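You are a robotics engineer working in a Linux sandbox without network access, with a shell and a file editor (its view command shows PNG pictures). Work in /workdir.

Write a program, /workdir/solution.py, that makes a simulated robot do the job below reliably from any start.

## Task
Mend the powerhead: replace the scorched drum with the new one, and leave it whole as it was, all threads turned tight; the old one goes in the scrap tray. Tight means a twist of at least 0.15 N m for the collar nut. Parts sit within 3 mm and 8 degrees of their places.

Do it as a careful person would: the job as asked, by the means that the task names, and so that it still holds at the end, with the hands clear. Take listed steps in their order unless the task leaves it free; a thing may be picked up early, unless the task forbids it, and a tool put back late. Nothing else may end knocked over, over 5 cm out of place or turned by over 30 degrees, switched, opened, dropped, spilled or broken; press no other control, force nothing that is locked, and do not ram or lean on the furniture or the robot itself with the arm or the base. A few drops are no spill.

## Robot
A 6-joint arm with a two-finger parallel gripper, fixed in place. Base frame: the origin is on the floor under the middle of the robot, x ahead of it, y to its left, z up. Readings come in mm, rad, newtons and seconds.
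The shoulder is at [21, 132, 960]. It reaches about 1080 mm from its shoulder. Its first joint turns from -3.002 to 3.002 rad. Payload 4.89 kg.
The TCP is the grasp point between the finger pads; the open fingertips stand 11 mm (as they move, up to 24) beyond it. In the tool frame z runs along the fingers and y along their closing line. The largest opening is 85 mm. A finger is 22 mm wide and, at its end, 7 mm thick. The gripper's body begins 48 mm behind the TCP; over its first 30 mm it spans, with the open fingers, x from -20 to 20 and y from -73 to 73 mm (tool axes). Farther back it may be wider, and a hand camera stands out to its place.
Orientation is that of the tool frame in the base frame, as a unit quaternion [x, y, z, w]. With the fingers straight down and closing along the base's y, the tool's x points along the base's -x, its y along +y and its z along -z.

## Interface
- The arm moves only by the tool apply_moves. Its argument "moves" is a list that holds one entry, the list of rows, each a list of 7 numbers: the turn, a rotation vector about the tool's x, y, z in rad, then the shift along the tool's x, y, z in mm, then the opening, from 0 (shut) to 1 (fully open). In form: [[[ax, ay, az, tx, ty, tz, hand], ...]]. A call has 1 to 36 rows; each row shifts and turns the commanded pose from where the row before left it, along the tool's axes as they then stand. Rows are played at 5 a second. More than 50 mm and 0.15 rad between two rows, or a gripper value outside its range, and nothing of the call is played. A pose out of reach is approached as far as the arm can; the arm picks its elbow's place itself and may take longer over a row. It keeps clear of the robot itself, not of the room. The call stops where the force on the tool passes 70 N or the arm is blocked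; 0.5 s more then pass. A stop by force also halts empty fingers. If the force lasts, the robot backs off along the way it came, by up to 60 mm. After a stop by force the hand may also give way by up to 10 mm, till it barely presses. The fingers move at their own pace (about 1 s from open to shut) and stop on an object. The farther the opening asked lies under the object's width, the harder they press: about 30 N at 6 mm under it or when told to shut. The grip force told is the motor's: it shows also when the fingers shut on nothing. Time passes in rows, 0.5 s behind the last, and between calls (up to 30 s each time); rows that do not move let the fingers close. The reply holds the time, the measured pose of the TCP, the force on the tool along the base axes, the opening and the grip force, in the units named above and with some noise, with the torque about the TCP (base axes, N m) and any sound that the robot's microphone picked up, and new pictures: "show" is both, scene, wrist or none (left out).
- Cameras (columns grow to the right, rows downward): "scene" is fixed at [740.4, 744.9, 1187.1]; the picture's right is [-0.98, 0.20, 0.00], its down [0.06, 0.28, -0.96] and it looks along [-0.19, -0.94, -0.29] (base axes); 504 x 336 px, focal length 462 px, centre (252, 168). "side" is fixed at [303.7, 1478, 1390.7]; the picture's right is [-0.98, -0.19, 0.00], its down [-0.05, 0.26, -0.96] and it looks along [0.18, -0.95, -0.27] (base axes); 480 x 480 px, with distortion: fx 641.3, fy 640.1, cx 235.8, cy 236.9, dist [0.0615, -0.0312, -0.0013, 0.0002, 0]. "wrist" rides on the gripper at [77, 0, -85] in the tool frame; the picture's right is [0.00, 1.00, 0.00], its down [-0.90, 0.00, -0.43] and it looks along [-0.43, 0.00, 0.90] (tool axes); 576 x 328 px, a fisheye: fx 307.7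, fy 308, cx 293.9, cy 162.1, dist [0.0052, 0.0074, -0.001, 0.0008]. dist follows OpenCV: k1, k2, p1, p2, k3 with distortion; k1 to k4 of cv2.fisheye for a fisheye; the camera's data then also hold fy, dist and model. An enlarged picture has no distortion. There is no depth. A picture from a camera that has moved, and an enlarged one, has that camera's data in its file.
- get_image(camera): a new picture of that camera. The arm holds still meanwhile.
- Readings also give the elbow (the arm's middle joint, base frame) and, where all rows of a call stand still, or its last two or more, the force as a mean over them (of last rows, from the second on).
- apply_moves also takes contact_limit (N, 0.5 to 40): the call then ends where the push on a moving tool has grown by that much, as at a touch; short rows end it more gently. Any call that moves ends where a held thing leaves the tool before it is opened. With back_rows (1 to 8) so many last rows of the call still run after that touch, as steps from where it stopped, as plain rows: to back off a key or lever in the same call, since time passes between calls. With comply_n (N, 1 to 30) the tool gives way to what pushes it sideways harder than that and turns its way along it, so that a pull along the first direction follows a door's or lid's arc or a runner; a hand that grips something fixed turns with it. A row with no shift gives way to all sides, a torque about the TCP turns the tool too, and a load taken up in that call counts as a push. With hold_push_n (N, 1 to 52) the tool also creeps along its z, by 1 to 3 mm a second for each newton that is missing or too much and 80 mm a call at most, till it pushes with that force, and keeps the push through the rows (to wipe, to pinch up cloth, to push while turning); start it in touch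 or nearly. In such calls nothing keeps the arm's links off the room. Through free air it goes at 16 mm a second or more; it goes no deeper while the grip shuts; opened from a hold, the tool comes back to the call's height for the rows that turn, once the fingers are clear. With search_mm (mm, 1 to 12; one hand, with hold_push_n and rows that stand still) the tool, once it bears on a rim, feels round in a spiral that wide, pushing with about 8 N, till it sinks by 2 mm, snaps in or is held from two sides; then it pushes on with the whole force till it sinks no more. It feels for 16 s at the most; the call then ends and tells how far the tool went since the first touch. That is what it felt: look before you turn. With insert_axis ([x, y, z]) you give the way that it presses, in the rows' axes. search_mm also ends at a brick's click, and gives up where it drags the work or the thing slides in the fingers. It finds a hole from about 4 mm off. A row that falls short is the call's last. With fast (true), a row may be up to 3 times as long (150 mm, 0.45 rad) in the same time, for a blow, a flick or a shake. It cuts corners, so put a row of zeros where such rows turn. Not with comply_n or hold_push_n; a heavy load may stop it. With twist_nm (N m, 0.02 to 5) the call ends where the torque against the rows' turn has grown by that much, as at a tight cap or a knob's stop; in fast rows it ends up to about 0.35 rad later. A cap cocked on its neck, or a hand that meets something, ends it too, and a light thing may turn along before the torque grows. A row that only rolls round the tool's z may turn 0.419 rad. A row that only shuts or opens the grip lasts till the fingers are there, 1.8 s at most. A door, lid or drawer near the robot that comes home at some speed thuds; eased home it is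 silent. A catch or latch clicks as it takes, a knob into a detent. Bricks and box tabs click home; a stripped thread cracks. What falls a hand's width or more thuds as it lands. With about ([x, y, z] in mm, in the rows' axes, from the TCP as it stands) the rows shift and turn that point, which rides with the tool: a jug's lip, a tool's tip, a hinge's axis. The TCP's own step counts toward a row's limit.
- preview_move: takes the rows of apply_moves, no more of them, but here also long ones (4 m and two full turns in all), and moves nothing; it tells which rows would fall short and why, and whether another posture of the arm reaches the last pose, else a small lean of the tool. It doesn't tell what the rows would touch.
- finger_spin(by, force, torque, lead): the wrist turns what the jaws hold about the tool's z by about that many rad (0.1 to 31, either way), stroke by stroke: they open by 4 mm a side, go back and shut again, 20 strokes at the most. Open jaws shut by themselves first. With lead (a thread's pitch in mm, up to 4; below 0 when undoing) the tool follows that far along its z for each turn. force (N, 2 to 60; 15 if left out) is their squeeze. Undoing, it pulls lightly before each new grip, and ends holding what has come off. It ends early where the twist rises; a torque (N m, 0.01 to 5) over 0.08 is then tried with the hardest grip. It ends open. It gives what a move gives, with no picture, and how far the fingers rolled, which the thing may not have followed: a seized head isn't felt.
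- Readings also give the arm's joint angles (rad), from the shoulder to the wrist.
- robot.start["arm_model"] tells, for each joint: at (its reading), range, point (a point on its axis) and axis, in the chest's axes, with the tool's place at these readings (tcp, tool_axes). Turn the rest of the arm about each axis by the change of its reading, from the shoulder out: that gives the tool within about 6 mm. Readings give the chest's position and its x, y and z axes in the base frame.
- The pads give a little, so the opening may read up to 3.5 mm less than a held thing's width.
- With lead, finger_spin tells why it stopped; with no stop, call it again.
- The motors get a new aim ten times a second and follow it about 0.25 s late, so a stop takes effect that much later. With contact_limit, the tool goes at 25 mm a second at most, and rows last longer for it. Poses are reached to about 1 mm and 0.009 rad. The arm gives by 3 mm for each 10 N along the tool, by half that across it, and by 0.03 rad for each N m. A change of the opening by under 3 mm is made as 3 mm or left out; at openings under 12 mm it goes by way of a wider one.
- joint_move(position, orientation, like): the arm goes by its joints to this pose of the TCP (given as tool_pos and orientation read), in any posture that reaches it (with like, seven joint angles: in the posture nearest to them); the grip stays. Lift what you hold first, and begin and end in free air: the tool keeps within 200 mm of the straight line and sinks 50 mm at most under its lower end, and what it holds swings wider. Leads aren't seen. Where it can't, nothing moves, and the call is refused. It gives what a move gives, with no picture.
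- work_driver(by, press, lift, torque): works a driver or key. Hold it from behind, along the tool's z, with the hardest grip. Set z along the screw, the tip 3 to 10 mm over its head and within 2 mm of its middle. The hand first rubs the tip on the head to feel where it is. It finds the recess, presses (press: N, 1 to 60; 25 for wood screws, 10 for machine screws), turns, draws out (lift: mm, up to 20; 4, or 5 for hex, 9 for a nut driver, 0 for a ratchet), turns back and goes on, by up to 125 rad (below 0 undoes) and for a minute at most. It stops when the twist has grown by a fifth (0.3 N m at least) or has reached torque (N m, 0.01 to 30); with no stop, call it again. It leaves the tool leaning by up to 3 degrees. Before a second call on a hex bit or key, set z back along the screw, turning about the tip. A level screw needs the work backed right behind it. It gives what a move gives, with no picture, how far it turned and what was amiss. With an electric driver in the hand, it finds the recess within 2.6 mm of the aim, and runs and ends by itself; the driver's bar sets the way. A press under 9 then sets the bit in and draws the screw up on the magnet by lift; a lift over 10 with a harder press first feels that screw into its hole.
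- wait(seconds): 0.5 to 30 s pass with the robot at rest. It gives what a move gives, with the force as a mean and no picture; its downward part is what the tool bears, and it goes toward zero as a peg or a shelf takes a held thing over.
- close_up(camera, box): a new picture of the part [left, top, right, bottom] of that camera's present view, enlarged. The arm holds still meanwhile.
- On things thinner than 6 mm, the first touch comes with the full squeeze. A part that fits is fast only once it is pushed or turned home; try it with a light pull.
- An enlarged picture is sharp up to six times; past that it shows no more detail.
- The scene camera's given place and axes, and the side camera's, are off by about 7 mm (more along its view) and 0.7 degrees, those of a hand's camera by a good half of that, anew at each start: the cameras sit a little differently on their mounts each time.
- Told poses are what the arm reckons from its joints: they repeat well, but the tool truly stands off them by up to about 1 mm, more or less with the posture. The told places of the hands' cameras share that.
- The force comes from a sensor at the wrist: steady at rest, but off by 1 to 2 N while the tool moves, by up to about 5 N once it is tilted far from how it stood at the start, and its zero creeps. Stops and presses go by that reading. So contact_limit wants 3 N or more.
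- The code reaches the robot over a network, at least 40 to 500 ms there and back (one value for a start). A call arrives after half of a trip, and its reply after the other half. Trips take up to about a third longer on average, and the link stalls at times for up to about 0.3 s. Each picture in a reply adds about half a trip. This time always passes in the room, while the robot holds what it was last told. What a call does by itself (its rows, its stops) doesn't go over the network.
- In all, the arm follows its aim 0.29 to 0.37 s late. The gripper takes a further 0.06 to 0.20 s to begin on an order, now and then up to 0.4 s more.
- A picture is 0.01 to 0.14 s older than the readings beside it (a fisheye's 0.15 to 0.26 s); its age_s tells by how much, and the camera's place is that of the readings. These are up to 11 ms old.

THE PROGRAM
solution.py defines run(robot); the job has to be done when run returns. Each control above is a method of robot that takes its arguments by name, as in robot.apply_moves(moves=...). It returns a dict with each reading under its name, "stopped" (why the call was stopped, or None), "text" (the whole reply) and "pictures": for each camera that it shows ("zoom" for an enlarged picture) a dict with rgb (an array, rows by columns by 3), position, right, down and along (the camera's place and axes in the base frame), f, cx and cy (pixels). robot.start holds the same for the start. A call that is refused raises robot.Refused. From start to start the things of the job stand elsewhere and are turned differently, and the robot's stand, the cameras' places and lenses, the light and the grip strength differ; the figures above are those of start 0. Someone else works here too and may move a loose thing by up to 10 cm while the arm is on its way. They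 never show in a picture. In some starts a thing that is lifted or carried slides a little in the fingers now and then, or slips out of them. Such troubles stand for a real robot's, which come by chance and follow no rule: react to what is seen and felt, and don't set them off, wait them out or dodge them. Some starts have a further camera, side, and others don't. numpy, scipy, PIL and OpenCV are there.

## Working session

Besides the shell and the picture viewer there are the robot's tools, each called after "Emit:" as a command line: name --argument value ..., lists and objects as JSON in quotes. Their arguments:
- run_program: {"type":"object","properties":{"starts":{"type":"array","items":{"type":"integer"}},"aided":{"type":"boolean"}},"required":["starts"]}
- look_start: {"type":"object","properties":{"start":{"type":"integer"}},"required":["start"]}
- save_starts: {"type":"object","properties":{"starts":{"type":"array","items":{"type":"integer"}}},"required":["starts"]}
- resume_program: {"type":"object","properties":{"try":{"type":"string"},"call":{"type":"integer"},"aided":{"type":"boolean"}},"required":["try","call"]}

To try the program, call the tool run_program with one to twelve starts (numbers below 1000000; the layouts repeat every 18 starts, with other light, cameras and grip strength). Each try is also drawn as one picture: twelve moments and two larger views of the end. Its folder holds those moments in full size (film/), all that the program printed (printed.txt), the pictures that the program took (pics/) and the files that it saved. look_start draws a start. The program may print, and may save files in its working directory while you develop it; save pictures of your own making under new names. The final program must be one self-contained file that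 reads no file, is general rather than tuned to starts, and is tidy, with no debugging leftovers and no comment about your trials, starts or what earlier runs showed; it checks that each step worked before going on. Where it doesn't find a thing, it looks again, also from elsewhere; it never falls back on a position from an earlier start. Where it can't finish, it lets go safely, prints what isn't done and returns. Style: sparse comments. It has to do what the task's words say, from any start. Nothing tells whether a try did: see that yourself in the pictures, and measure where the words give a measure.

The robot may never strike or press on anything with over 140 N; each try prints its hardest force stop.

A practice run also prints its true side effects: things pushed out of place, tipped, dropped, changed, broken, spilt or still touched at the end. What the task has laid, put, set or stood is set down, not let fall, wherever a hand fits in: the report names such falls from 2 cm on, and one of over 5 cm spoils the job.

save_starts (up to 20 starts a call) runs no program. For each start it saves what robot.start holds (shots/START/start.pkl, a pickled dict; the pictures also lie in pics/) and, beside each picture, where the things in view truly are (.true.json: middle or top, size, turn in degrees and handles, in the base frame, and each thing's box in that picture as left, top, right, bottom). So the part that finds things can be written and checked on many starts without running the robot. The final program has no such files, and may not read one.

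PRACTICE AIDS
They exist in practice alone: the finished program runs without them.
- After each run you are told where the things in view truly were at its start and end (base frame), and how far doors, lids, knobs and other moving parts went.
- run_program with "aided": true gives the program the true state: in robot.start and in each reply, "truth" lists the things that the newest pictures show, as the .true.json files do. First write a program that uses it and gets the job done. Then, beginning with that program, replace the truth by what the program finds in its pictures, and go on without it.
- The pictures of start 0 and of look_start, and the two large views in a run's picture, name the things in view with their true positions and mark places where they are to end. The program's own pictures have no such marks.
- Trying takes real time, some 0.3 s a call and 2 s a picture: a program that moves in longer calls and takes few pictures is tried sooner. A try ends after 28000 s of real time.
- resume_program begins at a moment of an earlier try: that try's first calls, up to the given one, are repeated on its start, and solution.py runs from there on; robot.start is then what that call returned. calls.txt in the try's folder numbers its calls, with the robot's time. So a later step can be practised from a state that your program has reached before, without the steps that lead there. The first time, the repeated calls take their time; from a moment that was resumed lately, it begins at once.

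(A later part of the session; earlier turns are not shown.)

```bash
cd /workdir && sed -n 420,860p solution.py
```

```text
        self.lens = robot.start['pictures']['wrist']
        self.lens_pos = (self.lens['position'] - self.pos) @ self.axes
        self.lens_axes = View(self.lens).axes @ self.axes

        model = robot.start['arm_model']
        points, side = np.array(model['point']), np.array(model['axis'][1])
        radial = np.cross(side, UP)
        self.shoulder = points[0] + robot.start['chest position']
        self.offset = (model['tcp'] - points[0]) @ side
        self.span = sum(np.linalg.norm(np.cross(points[k + 1] - points[k], side)) for k in (2, 3)) - 12
        self.hand_length = np.linalg.norm(np.cross(model['tcp'] - points[5], radial))
        self.wrist_length = (points[6] - points[5]) @ radial
        self.roll_range = min(model['range'][6][1], -model['range'][6][0]) - 0.22

    def read(self, reply):
        self.pos = np.array(reply['tool_pos'], float)
        self.axes = Rot.from_quat(reply['orientation']).as_matrix()
        self.force = np.array(reply.get('mean force', reply['ft_force']), float)
        self.torque = np.array(reply['torque'], float)
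        self.width = reply['gripper_width']
        self.stopped = reply['stopped'] or ''
        yaw, lean = yaw_and_lean(self.axes)
        joints = reply['joint angles']
        self.yaw = nearest(yaw, np.pi + joints[0] - joints[6])
        self.pose = np.array([*self.pos, self.yaw, *lean])

    def bearing(self, pos):
        away = pos - self.shoulder
        return np.arctan2(away[1], away[0]) - np.arcsin(self.offset / np.hypot(away[0], away[1]))

    def yaw_limits(self, pos):
        middle = np.pi + self.bearing(pos)
        return middle - self.roll_range, middle + self.roll_range

    def room(self, way):
        """How far the wrist can still roll that way, as a signed angle."""
        return self.yaw_limits(self.pos)[way > 0] - self.aim[3]

    def wrist(self, pos, lean):
        """Three points along the link behind the hand: its joints and its cap."""
        fingers = Rot.from_rotvec(lean).apply(-UP)
        joint = pos - self.hand_length * fingers
        link = np.cross(np.cross(fingers, turn(self.bearing(joint))[:, 0]), fingers)
        return joint - np.outer([0, 1, 1.3], link) * self.wrist_length / np.linalg.norm(link)

    def reaches(self, pos, lean=NO_LEAN):
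        near, far, _ = self.wrist(pos, lean)
        away = far - self.shoulder
        return np.hypot(away @ turn(self.bearing(near))[:, 0], away[2]) < self.span

    def within_reach(self, pos):
        while not self.reaches(pos):
            pos = pos + 10 * level(self.shoulder - pos, 0) / apart(self.shoulder, pos)
        return pos

    def play(self, rows, **options):
        rows = [[float(x) for x in row[:6]] + [float(row[6]) / FULL_OPEN] for row in rows]
        for k in range(0, len(rows), 36):
            self.read(self.robot.apply_moves(moves=[rows[k:k + 36]], **options))
            if self.stopped:
                break
        if self.stopped or np.linalg.norm(self.pos - self.aim[:3]) > 8:
            self.aim = self.pose.copy()
        if 'left the tool' in self.stopped:
            raise Slipped('a part slipped out of the fingers')

    def still(self, count=1):
        return [[0] * 6 + [self.opening]] * count

    def follow(self, poses, step=45., touch=None, rest=1):
        """Go straight from pose to pose. With touch, stop at that force and tell whether it did."""
        start = self.aim if touch else self.aim + 0.4 * (self.pose - self.aim)
        rows = []
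        for a, b in zip([start, *poses], poses):
            way = b - a
            count = int(np.ceil(max(np.linalg.norm(way[:3]) / step, (abs(way[3]) + np.linalg.norm(way[4:])) / 0.14, 1)))
            frames = [tool_axes(p[3], p[4:]) for p in np.linspace(a, b, count + 1)]
            rows += [[*Rot.from_matrix(r.T @ s).as_rotvec(), *(way[:3] @ r / count), self.opening]
                     for r, s in zip(frames, frames[1:])]
        self.aim = poses[-1].copy()
        if touch:
            self.play(rows, contact_limit=float(touch))
            return bool(self.stopped)
        self.play(rows + self.still(rest))
        if self.stopped:
            raise Retry(f'the arm was stopped on its way ({self.stopped})')
        return False

    def move(self, pos, yaw=None, **options):
        return self.follow([np.array([*pos, self.aim[3] if yaw is None else yaw, *self.aim[4:]])], **options)

    def shift(self, by, **options):
        return self.move(self.aim[:3] + by, **options)

    def settle(self, pos=None, within=0.35):
        """Correct the aim until the readings agree with it."""
        if pos is not None:
            self.aim[:3] = pos
        for attempt in range(7):
            miss = self.aim[:3] - self.pos
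            twist = Rot.from_matrix(self.axes.T @ tool_axes(self.aim[3], self.aim[4:])).as_rotvec()
            if max(np.hypot(*miss[:2]), abs(miss[2]) / 1.5, np.abs(twist).max() * 45) < within + 0.03 * attempt:
                return
            gain = 0.9 if np.linalg.norm(miss) > 1.2 else 0.6
            self.play([[*(0.5 * twist), *(gain * miss @ self.axes), self.opening]])

    def roll_rows(self, angle, rise=0., step=0.41):
        count = int(abs(angle) / step) + 1
        self.aim[2:4] += rise, angle
        return [[0, 0, -angle / count, 0, 0, -rise / count, self.opening] for _ in range(count)]

    def roll_to(self, yaw):
        self.play(self.roll_rows(yaw - self.aim[3]) + self.still())

    def fingers(self, opening):
        self.opening = float(np.clip(opening, 0, FULL_OPEN))
        self.play(self.still(2))

    def view(self, reply, name):
        return View({**reply['pictures'][name], 'position': self.pos + self.axes @ self.lens_pos}, self.mount)

    def picture(self):
        return self.view(self.robot.get_image(camera='wrist'), 'wrist')

    def close_up(self, point, radius):
        right, down, along = self.lens_axes @ self.axes.T
        eye = View({**self.lens, 'position': self.pos + self.axes @ self.lens_pos,
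                    'right': right, 'down': down, 'along': along}, self.mount)
        size = np.array(self.lens['rgb'].shape[1::-1])
        half = max(radius * self.lens['f'] / np.linalg.norm(point - eye.pos), 45)
        middle = np.clip(eye.pixel(point), 12, size - 12)
        sides = np.minimum(half, np.minimum(middle, size - middle))
        box = [int(x) for x in (*(middle - sides), *(middle + sides))]
        return self.view(self.robot.close_up(camera='wrist', box=box), 'zoom')


# ---------------------------------------------------------------- the powerhead and its parts

# The powerhead's frame: u from the crankshaft towards the studs, v towards the leaflet, z above the bench.
STUDS = (77., 125.)
STUD_TOP = 144.
SHAFT_TOP = 126.3
HUB_TOP = 114.
BLOCK = (13.8, 0., 146.)
BOARD_TOP = 10.
TRAY_RIM, TRAY_FLOOR = 28., 4.
LEAFLET_SLOPE = 0.54
FRONT_EDGE = -112.
BENCH_GUESS = 720.
STATIONS = [*((u, -40, 240) for u in (-270, -120, 30, 180, 330, 480)), (120, 120, 300), (-20, 120, 300)]
THREAD = 7.6
PITCH = 1.25
TWIST_AIMED, TWIST_NEEDED = 0.28, 0.2
COLLAR_SNAP = 1.2
STEEL, SCORCHED, BRASS, RED_PAINT = (0.08, -0.13), (0., 0.25), (0.34, -0.96), (0.86, -0.1)

# Blocks: the ranges of u, v and z, and a radius by which they are widened.
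POWERHEAD_BLOCKS = [
    (-900, 900, -200, 400, -30, 0, 0), (-88, 168, -73, 73, 0, 12, 0), (-50, 130, -70, 70, 0, 40, 0),
    (-58, 147, -55, 55, 0, 85, 0), (48, 82, -72, -55, 0, 72, 0), (0, 78, 55, 90, 0, 80, 0),
    (-51, -45, -46, 46, 0, 106, 0), (-51, 60, 40, 46, 0, 106, 0), (58, 141, -26, 45, 0, 106, 0),
    (0, 0, 0, 0, 0, 100, 29), (0, 0, 0, 0, 0, SHAFT_TOP, 5), *((u, u, 0, 0, 0, STUD_TOP, 4) for u in STUDS),
    (-85, -58, -36, 36, 30, 72, 0), (-130, -130, -26, 26, 41, 59, 9), *((-130, -85, v, v, 41, 59, 9) for v in (-26, 26))]
LEAFLET_BLOCKS = [(-215, 215, LEAFLET_SLOPE * z - 3, 170, 0, 1.3 * z + 6, 0) for z in 20 * (1.3 ** np.arange(11) - 1)]
BOARD_BLOCKS = [(-80, 80, -50, 50, 0, BOARD_TOP, 0), (-64, -38, 3, 46, 0, 18, 0), *((u, u, -23, -23, 0, 16, 3) for u in (-50, 0))]
TRAY_BLOCKS = [(-65, 65, -55, 55, 0, TRAY_FLOOR, 0), *((u, u, -54, 54, 0, TRAY_RIM, 2) for u in (-63, 63)),
               *((-64, 64, v, v, 0, TRAY_RIM, 2) for v in (-53, 53))]

SLOTS = [oblong(2.65, 48, at=(7 * k, 0)) for k in (-1, 0, 1)]
LABEL = rim(oblong(46, 12))
VENTS = join(*map(rim, SLOTS))
NUT_FACE = join(rim(hexagon(19)), ring(8.6))
COVER_FACE = join(LABEL, VENTS + [-46.7, 0, -14, 0, 0])
COVER_WHOLE = join(COVER_FACE, rim(oblong(194, 92, at=(32.2, 0)), -14))
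SHAFT_END = join(ring(7.4), ring(10, -1.3))
TRAY = join(rim(oblong(130, 110)), rim(oblong(124, 104)))
BOARD = rim(oblong(160, 100))


class Frame:
    def __init__(self, origin, yaw):
        self.origin, self.yaw = origin, yaw

    def at(self, u, v, z=0.):
        return self.origin + turn(self.yaw) @ [u, v, z]

    def local(self, points):
        return (points - self.origin) @ turn(self.yaw)


class Obstacles:
    """Groups of blocks, each in a frame of its own."""

    def __init__(self, groups):
        self.groups = [(frame, np.array(blocks, float).T) for frame, blocks in groups]
        self.bottoms, self.tops = (np.concatenate([b[k] + frame.origin[2] for frame, b in self.groups]) for k in (4, 5))

    def beside(self, points):
        """Level distance from each point to each block, below zero inside."""
        distances = []
        for frame, (u0, u1, v0, v1, _, _, radius) in self.groups:
            u, v = frame.local(points).T[:2, :, None]
            du, dv = np.maximum(u0 - u, u - u1), np.maximum(v0 - v, v - v1)
            distances.append(np.hypot(du.clip(0), dv.clip(0)) + np.maximum(du, dv).clip(max=0) - radius)
        return np.hstack(distances)

    def gaps(self, points):
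        z = points[:, 2:]
        return np.hypot(self.beside(points).clip(0), z - np.clip(z, self.bottoms, self.tops)).min(1)

    def floors(self, points, margin=0.):
        return np.where(self.beside(points) <= margin, self.tops, self.tops[0]).max(1)

    def sunk(self, points, depth):
        """The share of the points that lie that deep inside a block."""
        z = points[:, 2:]
        return ((self.beside(points) < -1.5) & (z < self.tops - depth) & (z > self.bottoms + 2)).any(1).mean()

    def flat(self, place, radius):
        return self.floors(place[None], radius)[0] == self.floors(place[None], -radius / 2)[0]

    def overhang(self, points):
        return ((self.beside(points) < 4) & (self.bottoms > points[:, 2].max())).any()

    def support(self, place, radius):
        """Height of what a thing of that radius would lie on."""
        return np.median(self.floors(place + 0.8 * radius * heading(fan(0, 2.5, 1))))


@dataclass(eq=False)
class Part:
    name: str
    outline: np.ndarray
    shape: Shape
    width: float            # between the fingers
    depth: float            # how far below its top the fingertips go
    seat: float             # height of its top when fitted
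    period: float = 0.      # turn after which it looks the same; 0 if round
    reversible: bool = False
    ahead: float = 0.       # from its top's middle to where it is gripped
    wall: float = 0.        # radius of a wall that can be gripped from the open side
    tint: tuple = STEEL
    home: np.ndarray = None
    pos: np.ndarray = None  # its top's middle, as last seen
    axes: np.ndarray = None
    lost: bool = False

    def __post_init__(self):
        self.height = -self.shape.cloud[:, 2].min()
        self.radius = np.hypot(*self.outline[:, :2].T).max()
        radii = np.hypot(*self.shape.cloud[:, :2].T)
        widest = self.shape.cloud[radii > 0.75 * radii.max(), 2]
        self.girth, self.band = 2 * radii.max(), np.linspace(widest.max(), widest.min(), 12)

    @property
    def yaw(self):
        return np.arctan2(self.axes[1, 0], self.axes[0, 0])

    @property
    def upright(self):
        return self.axes[2, 2] > np.cos(0.03)

    def put(self, pos, yaw):
        self.pos, self.axes = np.array(pos), turn(yaw)

    def middle(self):
        return self.pos + self.axes @ self.shape.middle

    def cloud(self):
        return self.pos + self.shape.cloud @ self.axes.T

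    def grip_point(self):
        return self.pos + self.axes @ [self.ahead, 0, tip_length(self.width) - self.depth]

    def grip_turns(self):
        """The tool's yaws, from the part's own, at which the fingers meet it squarely."""
        return np.array([0, np.pi]) if self.ahead else np.pi / 2 + np.arange(0, 6.2, self.period or SIXTH / 2)

    def blocks(self):
        """A frame, and blocks in it that enclose the part."""
        if not self.upright:
            cloud = self.cloud() - self.pos
            return Frame(self.pos, 0.), [(*np.ravel([cloud.min(0), cloud.max(0)], 'F'), 0)]
        return Frame(self.pos, self.yaw), [
            (*corners[:, 0].take([1, 0]), *corners[:, 1].take([2, 0]), bottom, top, 0) if len(corners) == 4
            else (0, 0, 0, 0, bottom, top, np.hypot(*corners[0])) for corners, top, bottom in self.shape.solid]

    def attitudes(self):
        """The ways in which it may have come to lie."""
        if self.ahead:
            step, most, spins = 0.14, 0.8, fan(self.yaw, 0.55, 0.14)
        else:
            step, most = np.pi / 12, np.pi / 2 if self.reversible else np.pi
            spins = np.arange(0, self.period + 0.01, SIXTH / 3)[:3]
        return [Rot.from_rotvec(tilt * hinge).as_matrix() @ turn(spin) for tilt in np.arange(0, most + 0.01, step)
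                for hinge in heading(np.linspace(0, 2 * np.pi, max(round(6 * np.sin(tilt) / step), 1), endpoint=False))
                for spin in spins]


def make_nut():
    shape = Shape([(hexagon(19), 0, -11.5), (circle(24), -11.5, -13)], [(circle(8.6), 1, -14)])
    return Part('collar nut', join(NUT_FACE, ring(24, -11.5, True)), shape, 19, 10, 145, SIXTH)


def make_cover():
    steps = [(oblong(length, width, at=(32.2, 0)), top, bottom)
             for length, width, top, bottom in ((194, 92, -14, -17), (170, 89, -17, -30), (150, 40, -30, -40))]
    shape = Shape([(oblong(52, 26), 0, -14), *steps], [(oblong(46, 12), 1, -9)])
    return Part('clutch cover', COVER_FACE, shape, 26, 12, BLOCK[2], 2 * np.pi, ahead=14, tint=RED_PAINT)


def make_collar():
    shape = Shape([(circle(18), 0, -11)], [(circle(11), 1, -12)])
    return Part('retaining collar', join(ring(18), ring(11), ring(18, -11, True)), shape, 18, 6.2, 128, reversible=True)


def make_washer():
    shape = Shape([(circle(30), 0, -5.5)], [(circle(27), 1, -3.5), (circle(11), 1, -7)])
    return Part('cup washer', join(ring(29.7), ring(27), ring(11, -3.5)), shape, 30, 4.8, 120.4, tint=BRASS)


def make_sprocket():
    shape = Shape([(circle(36), 0, -9)], [(hexagon(21.8), 1, -10)])
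    return Part('rim sprocket', join(ring(36), rim(hexagon(21.8))), shape, 36, 8, 113, SIXTH, reversible=True)


def make_drum(name, tint):
    shape = Shape([(hexagon(21), 0, -10), (circle(68), -10, -27.5)], [(circle(16.8), 1, -28), (circle(62), -13, -28)])
    outline = join(rim(hexagon(20.9)), ring(16.9), ring(68, -10)[::3])
    return Part(name, outline, shape, 21, 9.2, HUB_TOP, SIXTH, wall=32.5, tint=tint)


# ---------------------------------------------------------------- finding things

class Workplace:
    """Knows where things are, looks for them, and takes the hand among them."""

    def __init__(self, robot):
        self.robot = robot
        self.arm = Arm(robot)
        self.frame = self.board = self.tray = self.leaflet = self.shaft = self.studs = None
        self.nuts = [make_nut(), make_nut()]
        self.cover, self.collar, self.washer, self.sprocket = make_cover(), make_collar(), make_washer(), make_sprocket()
        self.old_drum, self.new_drum = make_drum('scorched drum', SCORCHED), make_drum('new drum', STEEL)
        self.parts = [*self.nuts, self.cover, self.collar, self.washer, self.sprocket, self.old_drum, self.new_drum]
        self.held = None
        self.grasp = self.grasp_axes = self.grasp_width = None
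        self.earlier = {station: [] for station in STATIONS}
        self.felt = []  # blocks where something unseen was touched

    @property
    def front(self):
        """The tool's yaw with the camera on the side away from the leaflet."""
        return self.frame.yaw - np.pi / 2

    def z(self, height):
        return self.frame.origin[2] + height

    def known(self, but=None):
        return [part for part in self.parts if part.pos is not None and not part.lost and part not in (but, self.held)]

    def obstacles(self, but=None):
        groups = [(self.frame, POWERHEAD_BLOCKS), (self.board, BOARD_BLOCKS), (self.tray, TRAY_BLOCKS), (self.leaflet, LEAFLET_BLOCKS)]
        groups += [part.blocks() for part in self.known(but)] + ([] if but else self.felt)
        return Obstacles([group for group in groups if group[0]])

    def check_grip(self):
        if self.held and abs(self.arm.width - self.grasp_width) > 4.5:
            raise Slipped(f'the {self.held.name} is not in the fingers')

    def load(self):
        """Points on the held part, in the tool's axes."""
        return self.grasp + self.held.shape.cloud @ self.grasp_axes.T if self.held else np.zeros((0, 3))

    def safe_heights(self, poses):
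        things = self.obstacles()
        cloud = join(hand_cloud(self.arm.opening, self.arm.width), self.load())
        margin = 12 if self.held and self.held is not self.cover else 20
        clouds = [cloud @ tool_axes(pose[3], pose[4:]).T for pose in poses]
        return np.array([(things.floors(pose[:3] + c, 14) - c[:, 2]).max() + margin for pose, c in zip(poses, clouds)])

    def travel(self, pos, yaw, lean=NO_LEAN):
        """Go over whatever is in the way; a part is carried no higher than that needs."""
        arm = self.arm
        goal = np.array([*pos, yaw, *lean])
        stride = 25 if self.held else 40
        count = int(max(apart(arm.aim, pos) / stride, np.linalg.norm(goal[3:] - arm.aim[3:]) / 0.13))
        way = np.linspace(arm.aim, goal, count + 2) if count else np.zeros((0, 7))
        if count:
            need = maximum_filter1d(self.safe_heights(way), 3)
            floor = slice(None, None, count + 1 if self.held else 1)
            need[floor] = np.maximum(need, way[:, 2])[floor]
            way[:, 2] = np.minimum(np.maximum.accumulate(need), np.maximum.accumulate(need[::-1])[::-1])
        arm.follow([*way, goal], step=35 if self.held else 45, rest=2)
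        self.check_grip()

    def viewpoint(self, pos):
        pos = self.arm.within_reach(pos)
        return self.arm.within_reach(level(pos, max(pos[2], *self.safe_heights([np.array([*pos, self.front, *NO_LEAN])]))))

    # ---- the powerhead

    def places_to_try(self):
        middle = level(self.arm.shoulder, BENCH_GUESS + 100)
        pics = self.robot.start['pictures']
        patches = [biggest_patch(View(pics[name]), red, middle, 1100, 0.2) for name in ('scene', 'wrist', 'side') if name in pics]
        places = [place for place, area in patches if area > 6000]
        return places + [middle + turn(a) @ [650, 0, 0] for a in (0, -0.7, 0.7, -1.4, 1.4, -2.1, 2.1)]

    def find_powerhead(self):
        arm = self.arm
        height = max(arm.pos[2], BENCH_GUESS + 340)
        for place in self.places_to_try():
            for _ in range(2):
                away = level(place - arm.shoulder, 0)
                distance = np.linalg.norm(away)
                stand = arm.shoulder + away * np.clip(distance - 40, 420, 780) / distance
                arm.move(level(stand, height), np.pi + np.arctan2(away[1], away[0]), rest=2)
                view = arm.picture()
                middle, area = biggest_patch(view, red, level(place, BENCH_GUESS + 132), 350, 0.5)
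                if area < 8000:
                    break
                fit = best(match(view, COVER_WHOLE, along_sight(view, middle, BENCH_GUESS + BLOCK[2] + dz), 70, 0.6,
                                 fan(0, np.pi, 0.05)) for dz in (-30, 0, 30))
                fit = best(match(view, COVER_WHOLE, along_sight(view, fit.pos, fit.pos[2] + dz), 4, 1.5,
                                 fan(fit.yaw, 0.04, 0.01)) for dz in range(-20, 21, 4))
                if fit.score > 0.4:
                    yaw = nearest(fit.yaw, arm.yaw + np.pi / 2)
                    self.frame = Frame(fit.pos - turn(yaw) @ BLOCK, yaw)
                    return
                place = middle
        raise Trouble('the powerhead was not found')

    def feel_height(self):
        arm, block = self.arm, self.frame.at(*BLOCK)
        arm.opening = 17.
        arm.move(level(block, arm.pos[2]), self.front)
        arm.move(block + UP * 50)
        if not arm.move(block - UP * 5, step=4, touch=4):
            raise Trouble('the cover was not felt')
        arm.shift(UP * 3)
```

```bash
cd /workdir && sed -n 860,1290p solution.py
```

```text
        arm.shift(UP * 3)
        arm.shift(-UP * 6, step=1, touch=3)
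        self.frame.origin[2] = arm.pos[2] - tip_length(arm.width) - BLOCK[2]

    def calibrate(self):
        """Find the error of the camera's mount, and the nuts, from views all round the cover."""
        arm, frame = self.arm, self.frame
        outlines = [LABEL, VENTS, NUT_FACE, NUT_FACE]
        marks = np.array([frame.at(*BLOCK), frame.at(-32.9, 0, 132)] + [frame.at(u, 0, 145) for u in STUDS])
        yaws = [frame.yaw] * 4
        pics = []
        arm.shift(UP * 26)
        arm.opening = FULL_OPEN
        for u, z, quarters, radius in ((0, 196, 0, 60), (45, 196, -1, 70), (45, 280, 0, 105), (45, 196, 1, 70), (100, 196, 0, 55)):
            arm.move(frame.at(u, 0, z), self.front + quarters * np.pi / 2, rest=2)
            pics.append(arm.close_up(frame.at(u, 0, 140), radius).pic)

        def sharpness(mount):
            view = View(pics[0], mount)
            return sum(match(view, outlines[k], marks[k], 14, 3, fan(frame.yaw, 0.02, 0.01)).score for k in (0, 1))

        mount = max((np.array([0, 0, d, 0, 0, 0.]) for d in range(-15, 16, 3)), key=sharpness)
        for span in (14, 3, 1.5):
            sightings = []
            for pic in pics:
                view = View(pic, mount)
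                for k, outline in enumerate(outlines):
                    if view.shows(marks[k] + outline[:, :3] @ turn(frame.yaw).T):
                        slack = SIXTH / 2 if k > 1 and span > 2 else 0.02
                        fit = measure(view, outline, marks[k], span, yaws[k], slack)
                        if fit.score > 0.45:
                            sightings.append((pic, k, view.pixel(fit.pos), fit))

            def misses(x):
                points = marks + np.column_stack([x[6:].reshape(-1, 2), np.zeros(4)])
                errors = [(View(pic, x[:6]).pixel(points[k]) - pixel) * np.linalg.norm(points[k] - pic['position'])
                          / pic['f'] / 0.1 for pic, k, pixel, _ in sightings]
                return np.concatenate([*errors, x[:3] / 4, x[3:6] / 0.008])

            if len(sightings) < 7 or len({k for _, k, _, _ in sightings}) < 4:
                raise Trouble('the cover and its nuts could not be made out')
            solved = least_squares(misses, np.append(mount, np.zeros(8)), loss='soft_l1', x_scale='jac')
            mount = solved.x[:6]
            marks[:, :2] += solved.x[6:].reshape(-1, 2)
            yaws = [best(s[3] for s in sightings if s[1] == k).yaw for k in range(4)]
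        if np.median(np.abs(solved.fun)) > 2.5 or abs(apart(marks[2], marks[3]) - 48) > 1.5:
            raise Trouble('the views of the cover do not agree')
        arm.mount = mount
        line = marks[3] - marks[1]
        yaw = nearest(np.arctan2(line[1], line[0]), frame.yaw)
        self.frame = Frame(level(marks[2:].mean(0) - turn(yaw) @ [np.mean(STUDS), 0, 0], frame.origin[2]), yaw)
        self.studs = marks[2:]
        self.shaft = self.frame.at(0, 0)
        for nut, place, nut_yaw in zip(self.nuts, self.studs, yaws[2:]):
            nut.put(place, nut_yaw)
        self.cover.put(marks[0], yaw)
        for part in (self.collar, self.washer, self.sprocket, self.old_drum):
            part.put(self.frame.at(0, 0, part.seat), yaw)

    def measure_shaft(self):
        top = level(self.shaft, self.z(SHAFT_TOP))
        self.arm.opening = 50.
        for height in (45, 60, 35):
            self.travel(top + UP * height, self.front)
            fit = measure(self.arm.close_up(top, 16), SHAFT_END, top, 3, res=9)
            if fit.score > 0.4:
                self.shaft = fit.pos
                return
        raise Trouble('the crankshaft was not made out')

    # ---- the bench

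    def look_from(self, station):
        if not self.held:
            self.arm.opening = FULL_OPEN
        self.travel(self.arm.within_reach(self.frame.at(*station)), self.front)
        return self.arm.picture()

    def survey(self, stations):
        """Keep pictures of the bench, to tell later where something has come to lie."""
        for station in stations:
            self.earlier[station].append(self.look_from(station))

    def find_board(self):
        fit = best(measure(self.earlier[station][0], BOARD, self.frame.at(290, 0, BOARD_TOP), 110, self.frame.yaw, 0.6, 2)
                   for station in STATIONS[3:5])
        if fit.score > 0.4:
            self.board = Frame(level(fit.pos, self.z(0)), fit.yaw)

    def find_leaflet(self):
        """Seek the pose in which the margin of its panel is whitest against what lies round it."""
        def border(out):
            return np.array([(u, -1.5 * out, 0) for u in range(-195, 196, 30)]
                            + [(side * (210 + out), LEAFLET_SLOPE * z, z) for side in (-1, 1) for z in range(10, 100, 15)])

        places = np.array([self.frame.at(u, v) for u in range(-120, 220, 7) for v in range(70, 250, 6)])
        fits = []
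        for yaw in fan(self.frame.yaw, 0.45, 0.03):
            contrast = 0
            for station in STATIONS[:5]:
                inner, outer = (self.earlier[station][0].colours(places[:, None] + border(out) @ turn(yaw).T).min(-1) for out in (-5, 5))
                contrast += (inner - outer > 70).mean(1) / 5
            fits.append(Fit(places[contrast.argmax()], yaw, contrast.max()))
        fit = best(fits)
        if fit.score > 0.2:
            self.leaflet = Frame(fit.pos, fit.yaw)

    def upright_match(self, part, view, station):
        return match(view, part.outline, self.frame.at(station[0], 0, part.height), 110, 1.5, fan(0, part.period / 2, 0.12))

    def find_new_drum(self):
        drum = self.new_drum
        fit = best(self.upright_match(drum, self.earlier[station][0], station) for station in STATIONS[:6])
        drum.put(fit.pos, fit.yaw)
        drum.lost = fit.score < 0.35

    def sight_tray(self, view):
        around = level(self.tray.origin if self.tray else view.pos, self.z(TRAY_RIM))
        middle, area = biggest_patch(view, green, around, 220, 0.5)
        if area < 800:
            return False
        fit = best(measure(view, TRAY, middle, 65, self.frame.yaw + k * np.pi / 4, np.pi / 8, 2) for k in (-1, 0, 1, 2))
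        if fit.score > 0.3:
            self.tray = Frame(level(fit.pos, self.z(0)), fit.yaw)
        return fit.score > 0.3

    def find_tray(self):
        if not any(self.sight_tray(self.look_from(station)) for station in STATIONS):
            raise Trouble('the scrap tray was not found')

    def see(self, part, span, slack=SIXTH / 2):
        view = self.arm.close_up(part.pos, part.radius + span + 6)
        return measure(view, part.outline, part.pos, span, part.yaw, min(slack, part.period / 2))

    def leads(self, part):
        """Places where the part may lie, the likeliest first."""
        things, middle, rise = self.obstacles(part), part.middle(), part.shape.size / 2
        last = level(middle, min(middle[2], things.support(middle, part.radius) + rise))
        yield last
        look_from = lru_cache(None)(self.look_from)
        for surveys, station in product((2, 1), sorted(STATIONS, key=lambda station: apart(self.frame.at(*station), last))):
            view = look_from(station)
            spots = changes(self.earlier[station][:surveys], view, self.frame.at(station[0], station[1] + 40), part.radius, part.tint)
            for spot in spots[:6]:
                ray = np.linspace(view.pos, spot, 150)
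                yield along_sight(view, spot, ray[np.argmax(things.gaps(ray) < 1), 2] + rise)
            fit = self.upright_match(part, view, station)
            if fit.score > 0.4:
                part.put(fit.pos, fit.yaw)
                yield part.middle()

    def views_of(self, place, size, things):
        """Close views from three sides from which little hides the place."""
        arm = self.arm
        u, v, z = self.frame.local(place)
        arm.opening = FULL_OPEN
        stands = [self.viewpoint(self.frame.at(u + du, v + dv, z + 40 + min(size, 90)))
                  for du, dv in ((-65, 50), (0, -30), (65, 50), (-75, 85), (75, 85), (0, 20), (0, 90))]

        def hidden(stand):
            eye = stand + tool_axes(self.front) @ arm.lens_pos
            return sum(things.gaps(np.linspace(place + 8 * UP + aside, eye, 40)[3:]).min() == 0
                       for aside in 0.3 * size * heading(fan(0, 2.5, 1.25)))

        views = []
        for stand in sorted(stands, key=hidden)[:3]:
            self.travel(stand, self.front)
            views.append(arm.close_up(place, size))
        return views

    def inspect(self, part, place):
        """Score, middle and axes of the part's likeliest pose at about that place."""
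        things, shape = self.obstacles(part), part.shape
        span = 30 + shape.size / 4
        views = self.views_of(place, shape.size + span, things)
        score, middle, axes = locate(views, shape, place, span, part.attitudes(), things)
        colour = np.mean([tinted(view.colours(middle + shape.inside @ axes.T), part.tint) for view in views])
        for other in self.known(part):
            if np.linalg.norm(other.middle() - middle) < 5:
                score *= 0 if other.name == part.name else 0.6
        return score * (colour > 0.25), middle, axes

    def adopt(self, part, middle, axes):
        things, shape = self.obstacles(part), part.shape
        if part.reversible and axes[2, 2] < 0:
            axes = axes * [1, -1, -1]
        if abs(axes[2, 2]) > np.cos(0.2 if things.flat(middle, part.radius) else 0.03 + 0.9 / shape.size):
            side = np.sign(axes[2, 2])
            axes = turn(np.arctan2(axes[1, 0], axes[0, 0]) if part.period else self.frame.yaw) * [1, side, side]
            resting = things.support(middle, part.radius) + part.height / 2
            if abs(middle[2] - resting) < 2.5:
                middle = level(middle, resting)
        part.pos, part.axes, part.lost = middle - axes @ shape.middle, axes, False

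    def search(self, part, trust_last):
        """Follow the leads until the part is plainly seen, or else settle for the best sighting."""
        tried, sightings, last = [], [], part.middle()
        for place in self.leads(part):
            for score, middle, axes in sightings:
                if score > 0.42 and np.linalg.norm(middle - place) < 15 and trust_last:
                    return self.adopt(part, middle, axes)
            while self.frame.local(place)[1] > FRONT_EDGE and all(np.linalg.norm(place - other) > 18 for other in tried):
                score, middle, axes = self.inspect(part, place)
                expected = trust_last and np.linalg.norm(middle - last) < 20
                if score > (0.5 if expected else 0.65 if apart(middle, place) < 20 else 0.95):
                    return self.adopt(part, middle, axes)
                tried.append(place)
                sightings.append((score, middle, axes))
                if score > 0.3:
                    place = middle
        sightings = [(score - apart(middle, last) / 1500, middle, axes) for score, middle, axes in sightings if score > 0.35]
        if not sightings:
            raise Trouble(f'the {part.name} was not found')
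        self.adopt(part, *max(sightings, key=lambda sighting: sighting[0])[1:])

# ---------------------------------------------------------------- handling parts

MOST_LEAN = np.radians(61)
SET_LEAN = np.radians(45)


@dataclass
class Grip:
    cost: float
    tcp: np.ndarray
    axes: np.ndarray
    width: float
    slant: float = 0.  # of the fingers to the part's axis, about their closing line

    def among(self, others, within):
        return any(np.linalg.norm(self.tcp - g.tcp) < within and np.abs(self.axes - g.axes).max() < 0.3 and self.width == g.width
                   for g in others)


def jaws_for(width):
    """The least opening with which to come down round that width."""
    return min(1.1 * width + 5, FULL_OPEN) if width else 0.


def slanted(axes, angle):
    return axes @ Rot.from_rotvec([0, angle, 0]).as_matrix()


def righting(part, slant):
    """The tilt with which a part can be set down from a grip at that slant, and the hand's lean then."""
    topples = np.arctan2(part.girth, part.height) - 0.012 * part.height
    most = MOST_LEAN if SET_LEAN + topples < slant < MOST_LEAN + topples else SET_LEAN
    tilt = 0. if abs(slant) < most + topples else np.pi / 2 if abs(slant) < most + 1.6 else np.pi
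    return tilt, np.clip(slant - np.copysign(tilt, slant), -most, most)


def square_grips(part):
    for spin, (up, slant) in product(part.grip_turns(), ((0, 0), (0.4, 0), (0.4, 0.25), (0.4, -0.25))):
        axes = slanted(part.axes @ tool_axes(spin), slant)
        tips = part.pos + part.axes @ [part.ahead, 0, (up - 1) * part.depth]
        yield Grip(up + 2 * abs(slant) - 9, tips - tip_length(part.width) * axes[:, 2], axes, part.width, slant)


def round_grips(part):
    """Grips across the widest step of a round part, or on its wall, at any slant."""
    tip, band = tip_length(part.girth), part.pos + part.band[:, None] * part.axes[:, 2]
    uphill = np.arctan2(part.axes[2, 1], part.axes[2, 0])
    for spin, slant in product(fan(uphill, np.pi, SIXTH / 4)[1:], fan(0, np.pi, np.pi / 12)[1:]):
        axes = slanted(part.axes @ tool_axes(spin), slant)
        if -axes[2, 2] < np.cos(MOST_LEAN):
            continue
        tilt, later = righting(part, slant)
        cost = 6 * tilt + np.arccos(min(-axes[2, 2], 1)) + 2 * abs(slant - later) * (tilt == 0) + abs(later) + 3 * abs(axes[2, 1])
        for past, aside in product((10, 7, 4, 2, 1, 0, -2), (0, -3, 3, -6, 6, -8, 8, -10, 10)):
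            tcp = band.mean(0) + axes @ [aside, 0, past - tip]
            x, _, z = ((band - tcp) @ axes).T
            covered = ((abs(x) < 10) & (z < tip - 1)).mean() * np.ptp(part.band)
            if covered >= min(2.5, np.ptp(part.band)):
                yield Grip(cost - 0.3 * min(covered, 9) + 0.05 * abs(aside), tcp, axes, part.girth, slant)
        if part.wall and abs(slant) > 2.8:
            for side in (-1, 1):
                yield Grip(cost - 4, band.mean(0) + axes @ [0, side * part.wall, 1 - tip_length(5)], axes, 5., slant)


def face_grips(part):
    """Grips across the two faces of a part that stands on its edge."""
    tip = tip_length(part.height)
    for side, roll in product((1, -1), fan(0, np.pi, np.pi / 12)[1:]):
        axes = slanted(part.axes @ Rot.from_rotvec([side * np.pi / 2, 0, 0]).as_matrix(), roll)
        for past in (0.25, 0, -0.15):
            tcp = part.middle() + axes[:, 2] * (past * part.girth - tip)
            yield Grip(22 - 4 * past + np.arccos(min(-axes[2, 2], 1)), tcp, axes, part.height)


class Handler(Workplace):
    """Picks parts up, however they lie, and sets them down."""

    def usual_yaw(self, part):
        return self.frame.yaw if part is self.cover else self.front

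    def pose_for(self, tcp, axes):
        yaw, lean = yaw_and_lean(axes)
        return np.array([*tcp, nearest(yaw, np.mean(self.arm.yaw_limits(tcp))), *lean])

    def has_room(self, things, tcp, axes, width, gap=0.6):
        """Whether the hand can come down on tcp along its fingers and shut there on that width."""
        pose = self.pose_for(tcp, axes)
        low, high = self.arm.yaw_limits(tcp)
        ways = [-back * axes[:, 2] + up * UP for back, up in ((0, 0), (12, 0), (26, 0), (45, 0), (45, 30), (45, 60))]
        cloud = tcp + hand_cloud(width, jaws_for(width)) @ axes.T
        spare = np.linalg.norm(pose[4:])
        return (low + spare < pose[3] < high - spare
                and all(things.gaps(cloud[::thin] + way).min() > gap for thin in (13, 1) for way in ways)
                and all(self.arm.reaches(tcp + way, pose[4:]) for way in ways[::3])
                and things.gaps(self.arm.wrist(tcp, pose[4:])).min() > 55)

    def plain_yaw(self, part):
        """The yaw at which the part can be gripped from straight above, if any."""
        if part.upright:
            things, usual = self.obstacles(part), self.usual_yaw(part)
            for yaw in sorted(nearest(part.yaw + part.grip_turns(), usual), key=lambda yaw: abs(yaw - usual)):
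                if self.has_room(things, part.grip_point() + UP, tool_axes(yaw), part.width):
                    return self.pose_for(part.pos, tool_axes(yaw))[3]
        return None

    def spot(self, part):
        """Hover over the part and measure where it lies; gives the yaw to grip it with, or None."""
        for _ in range(3):
            yaw = self.plain_yaw(part)
            if yaw is None:
                break
            self.arm.opening = part.width + 20
            self.travel(level(part.grip_point(), part.pos[2] + 50), yaw)
            fit = self.see(part, 10)
            if fit.score < 0.45:
                break
            moved = apart(fit.pos, part.pos)
            part.put(fit.pos, fit.yaw)
            if moved < 4:
                return self.plain_yaw(part)
        return None

    def shut_on(self, part, width, under=3.5):
        arm = self.arm
        arm.fingers(0)
        if -under < arm.width - width < 1.5:
            self.hold(part)
        return self.held is part

    def hold(self, part):
        self.held, self.grasp_width = part, self.arm.width
        self.grasp = (part.pos - self.arm.pos) @ self.arm.axes
        self.grasp_axes = self.arm.axes.T @ part.axes

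    def carried(self):
        """The held part, with its pose brought up to date."""
        part = self.held
        part.pos, part.axes = self.arm.pos + self.arm.axes @ self.grasp, self.arm.axes @ self.grasp_axes
        return part

    def withdraw(self, width):
        arm = self.arm
        self.held = None
        arm.fingers(width + 12)
        arm.shift(-28 * arm.axes[:, 2], rest=2)

    def grip(self, part, yaw):
        arm, target = self.arm, part.grip_point()
        arm.opening = part.width + 12
        arm.move(level(target, part.pos[2] + 29), yaw)
        if not arm.move(target + UP * 0.8, step=4, touch=5):
            arm.settle(target, 0.45)
            if self.shut_on(part, part.width):
                fit = self.see(part, 3, 0.1)
                if fit.score > 0.4:
                    part.put(fit.pos, fit.yaw)
                    self.hold(part)
                return True
        self.withdraw(part.width)
        return False

    def take(self, part):
        """End with the part upright in the fingers."""
        failed = []
        for _ in range(12):
            if self.held is part:
                return
            sought = part.lost
            if sought:
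                self.search(part, trust_last=not failed)
            yaw = self.spot(part)
            if yaw is not None:
                part.lost = not self.grip(part, yaw)
            elif sought:
                self.rescue(part, failed)
            else:
                part.lost = True
        raise Trouble(f'the {part.name} could not be picked up')

    def lift_out(self):
        """Draw the held part off its shaft or stud, or from under the handle."""
        arm, part, things = self.arm, self.carried(), self.obstacles()
        cloud = part.cloud()
        body = join(cloud, arm.pos + hand_cloud(arm.width) @ arm.axes.T) + 5 * UP
        shifts = [far * way for far in range(0, 130, 6) for way in heading(fan(0, 2.6, np.pi / 6))]
        shifts = [shift for shift in shifts if not things.overhang(cloud + shift)]
        aside = next((s for s in shifts if all(things.gaps(body + k * s).all() for k in (0.25, 0.5, 0.75, 1)) or not s.any()), shifts[0])
        rise = max(things.floors(cloud + aside, 18).max() + 5 - cloud[:, 2].min(), 5)
        for way in ([4 * UP, aside] if aside.any() else []) + [rise * UP]:
            if arm.shift(way, step=5, touch=32 if part is self.collar else 12):
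                raise Retry(f'the {part.name} is caught on something')

    def resting_tcp(self, place, axes):
        """Where the TCP is when the held part rests with its middle over place."""
        load = self.load() @ axes.T
        middle = axes @ (self.grasp + self.grasp_axes @ self.held.shape.middle)
        lowest = min(load[:, 2].min(), (hand_cloud(self.arm.width) @ axes.T)[:, 2].min())
        return place - level(middle, lowest)

    def touch_down(self, place, yaw, lean=NO_LEAN):
        """Lower the held part until it rests; tells how much too early that was."""
        arm, part = self.arm, self.held
        goal = self.resting_tcp(place, tool_axes(yaw, lean))
        self.travel(goal + UP * (20 if part is self.cover else 12), yaw, lean)
        if not any(arm.move(goal - UP * depth, step=2.5, touch=4) for depth in (5, 16)):
            raise Retry(f'there is nothing under the {part.name}')
        self.carried()
        return arm.pos[2] - goal[2]

    def let_go(self, place):
        part = self.held
        if part.axes[2, 2] > 0.9:
            part.put(level(part.pos, place[2] + part.height), part.yaw)
        else:
            part.lost = True
        self.withdraw(self.arm.width)
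```

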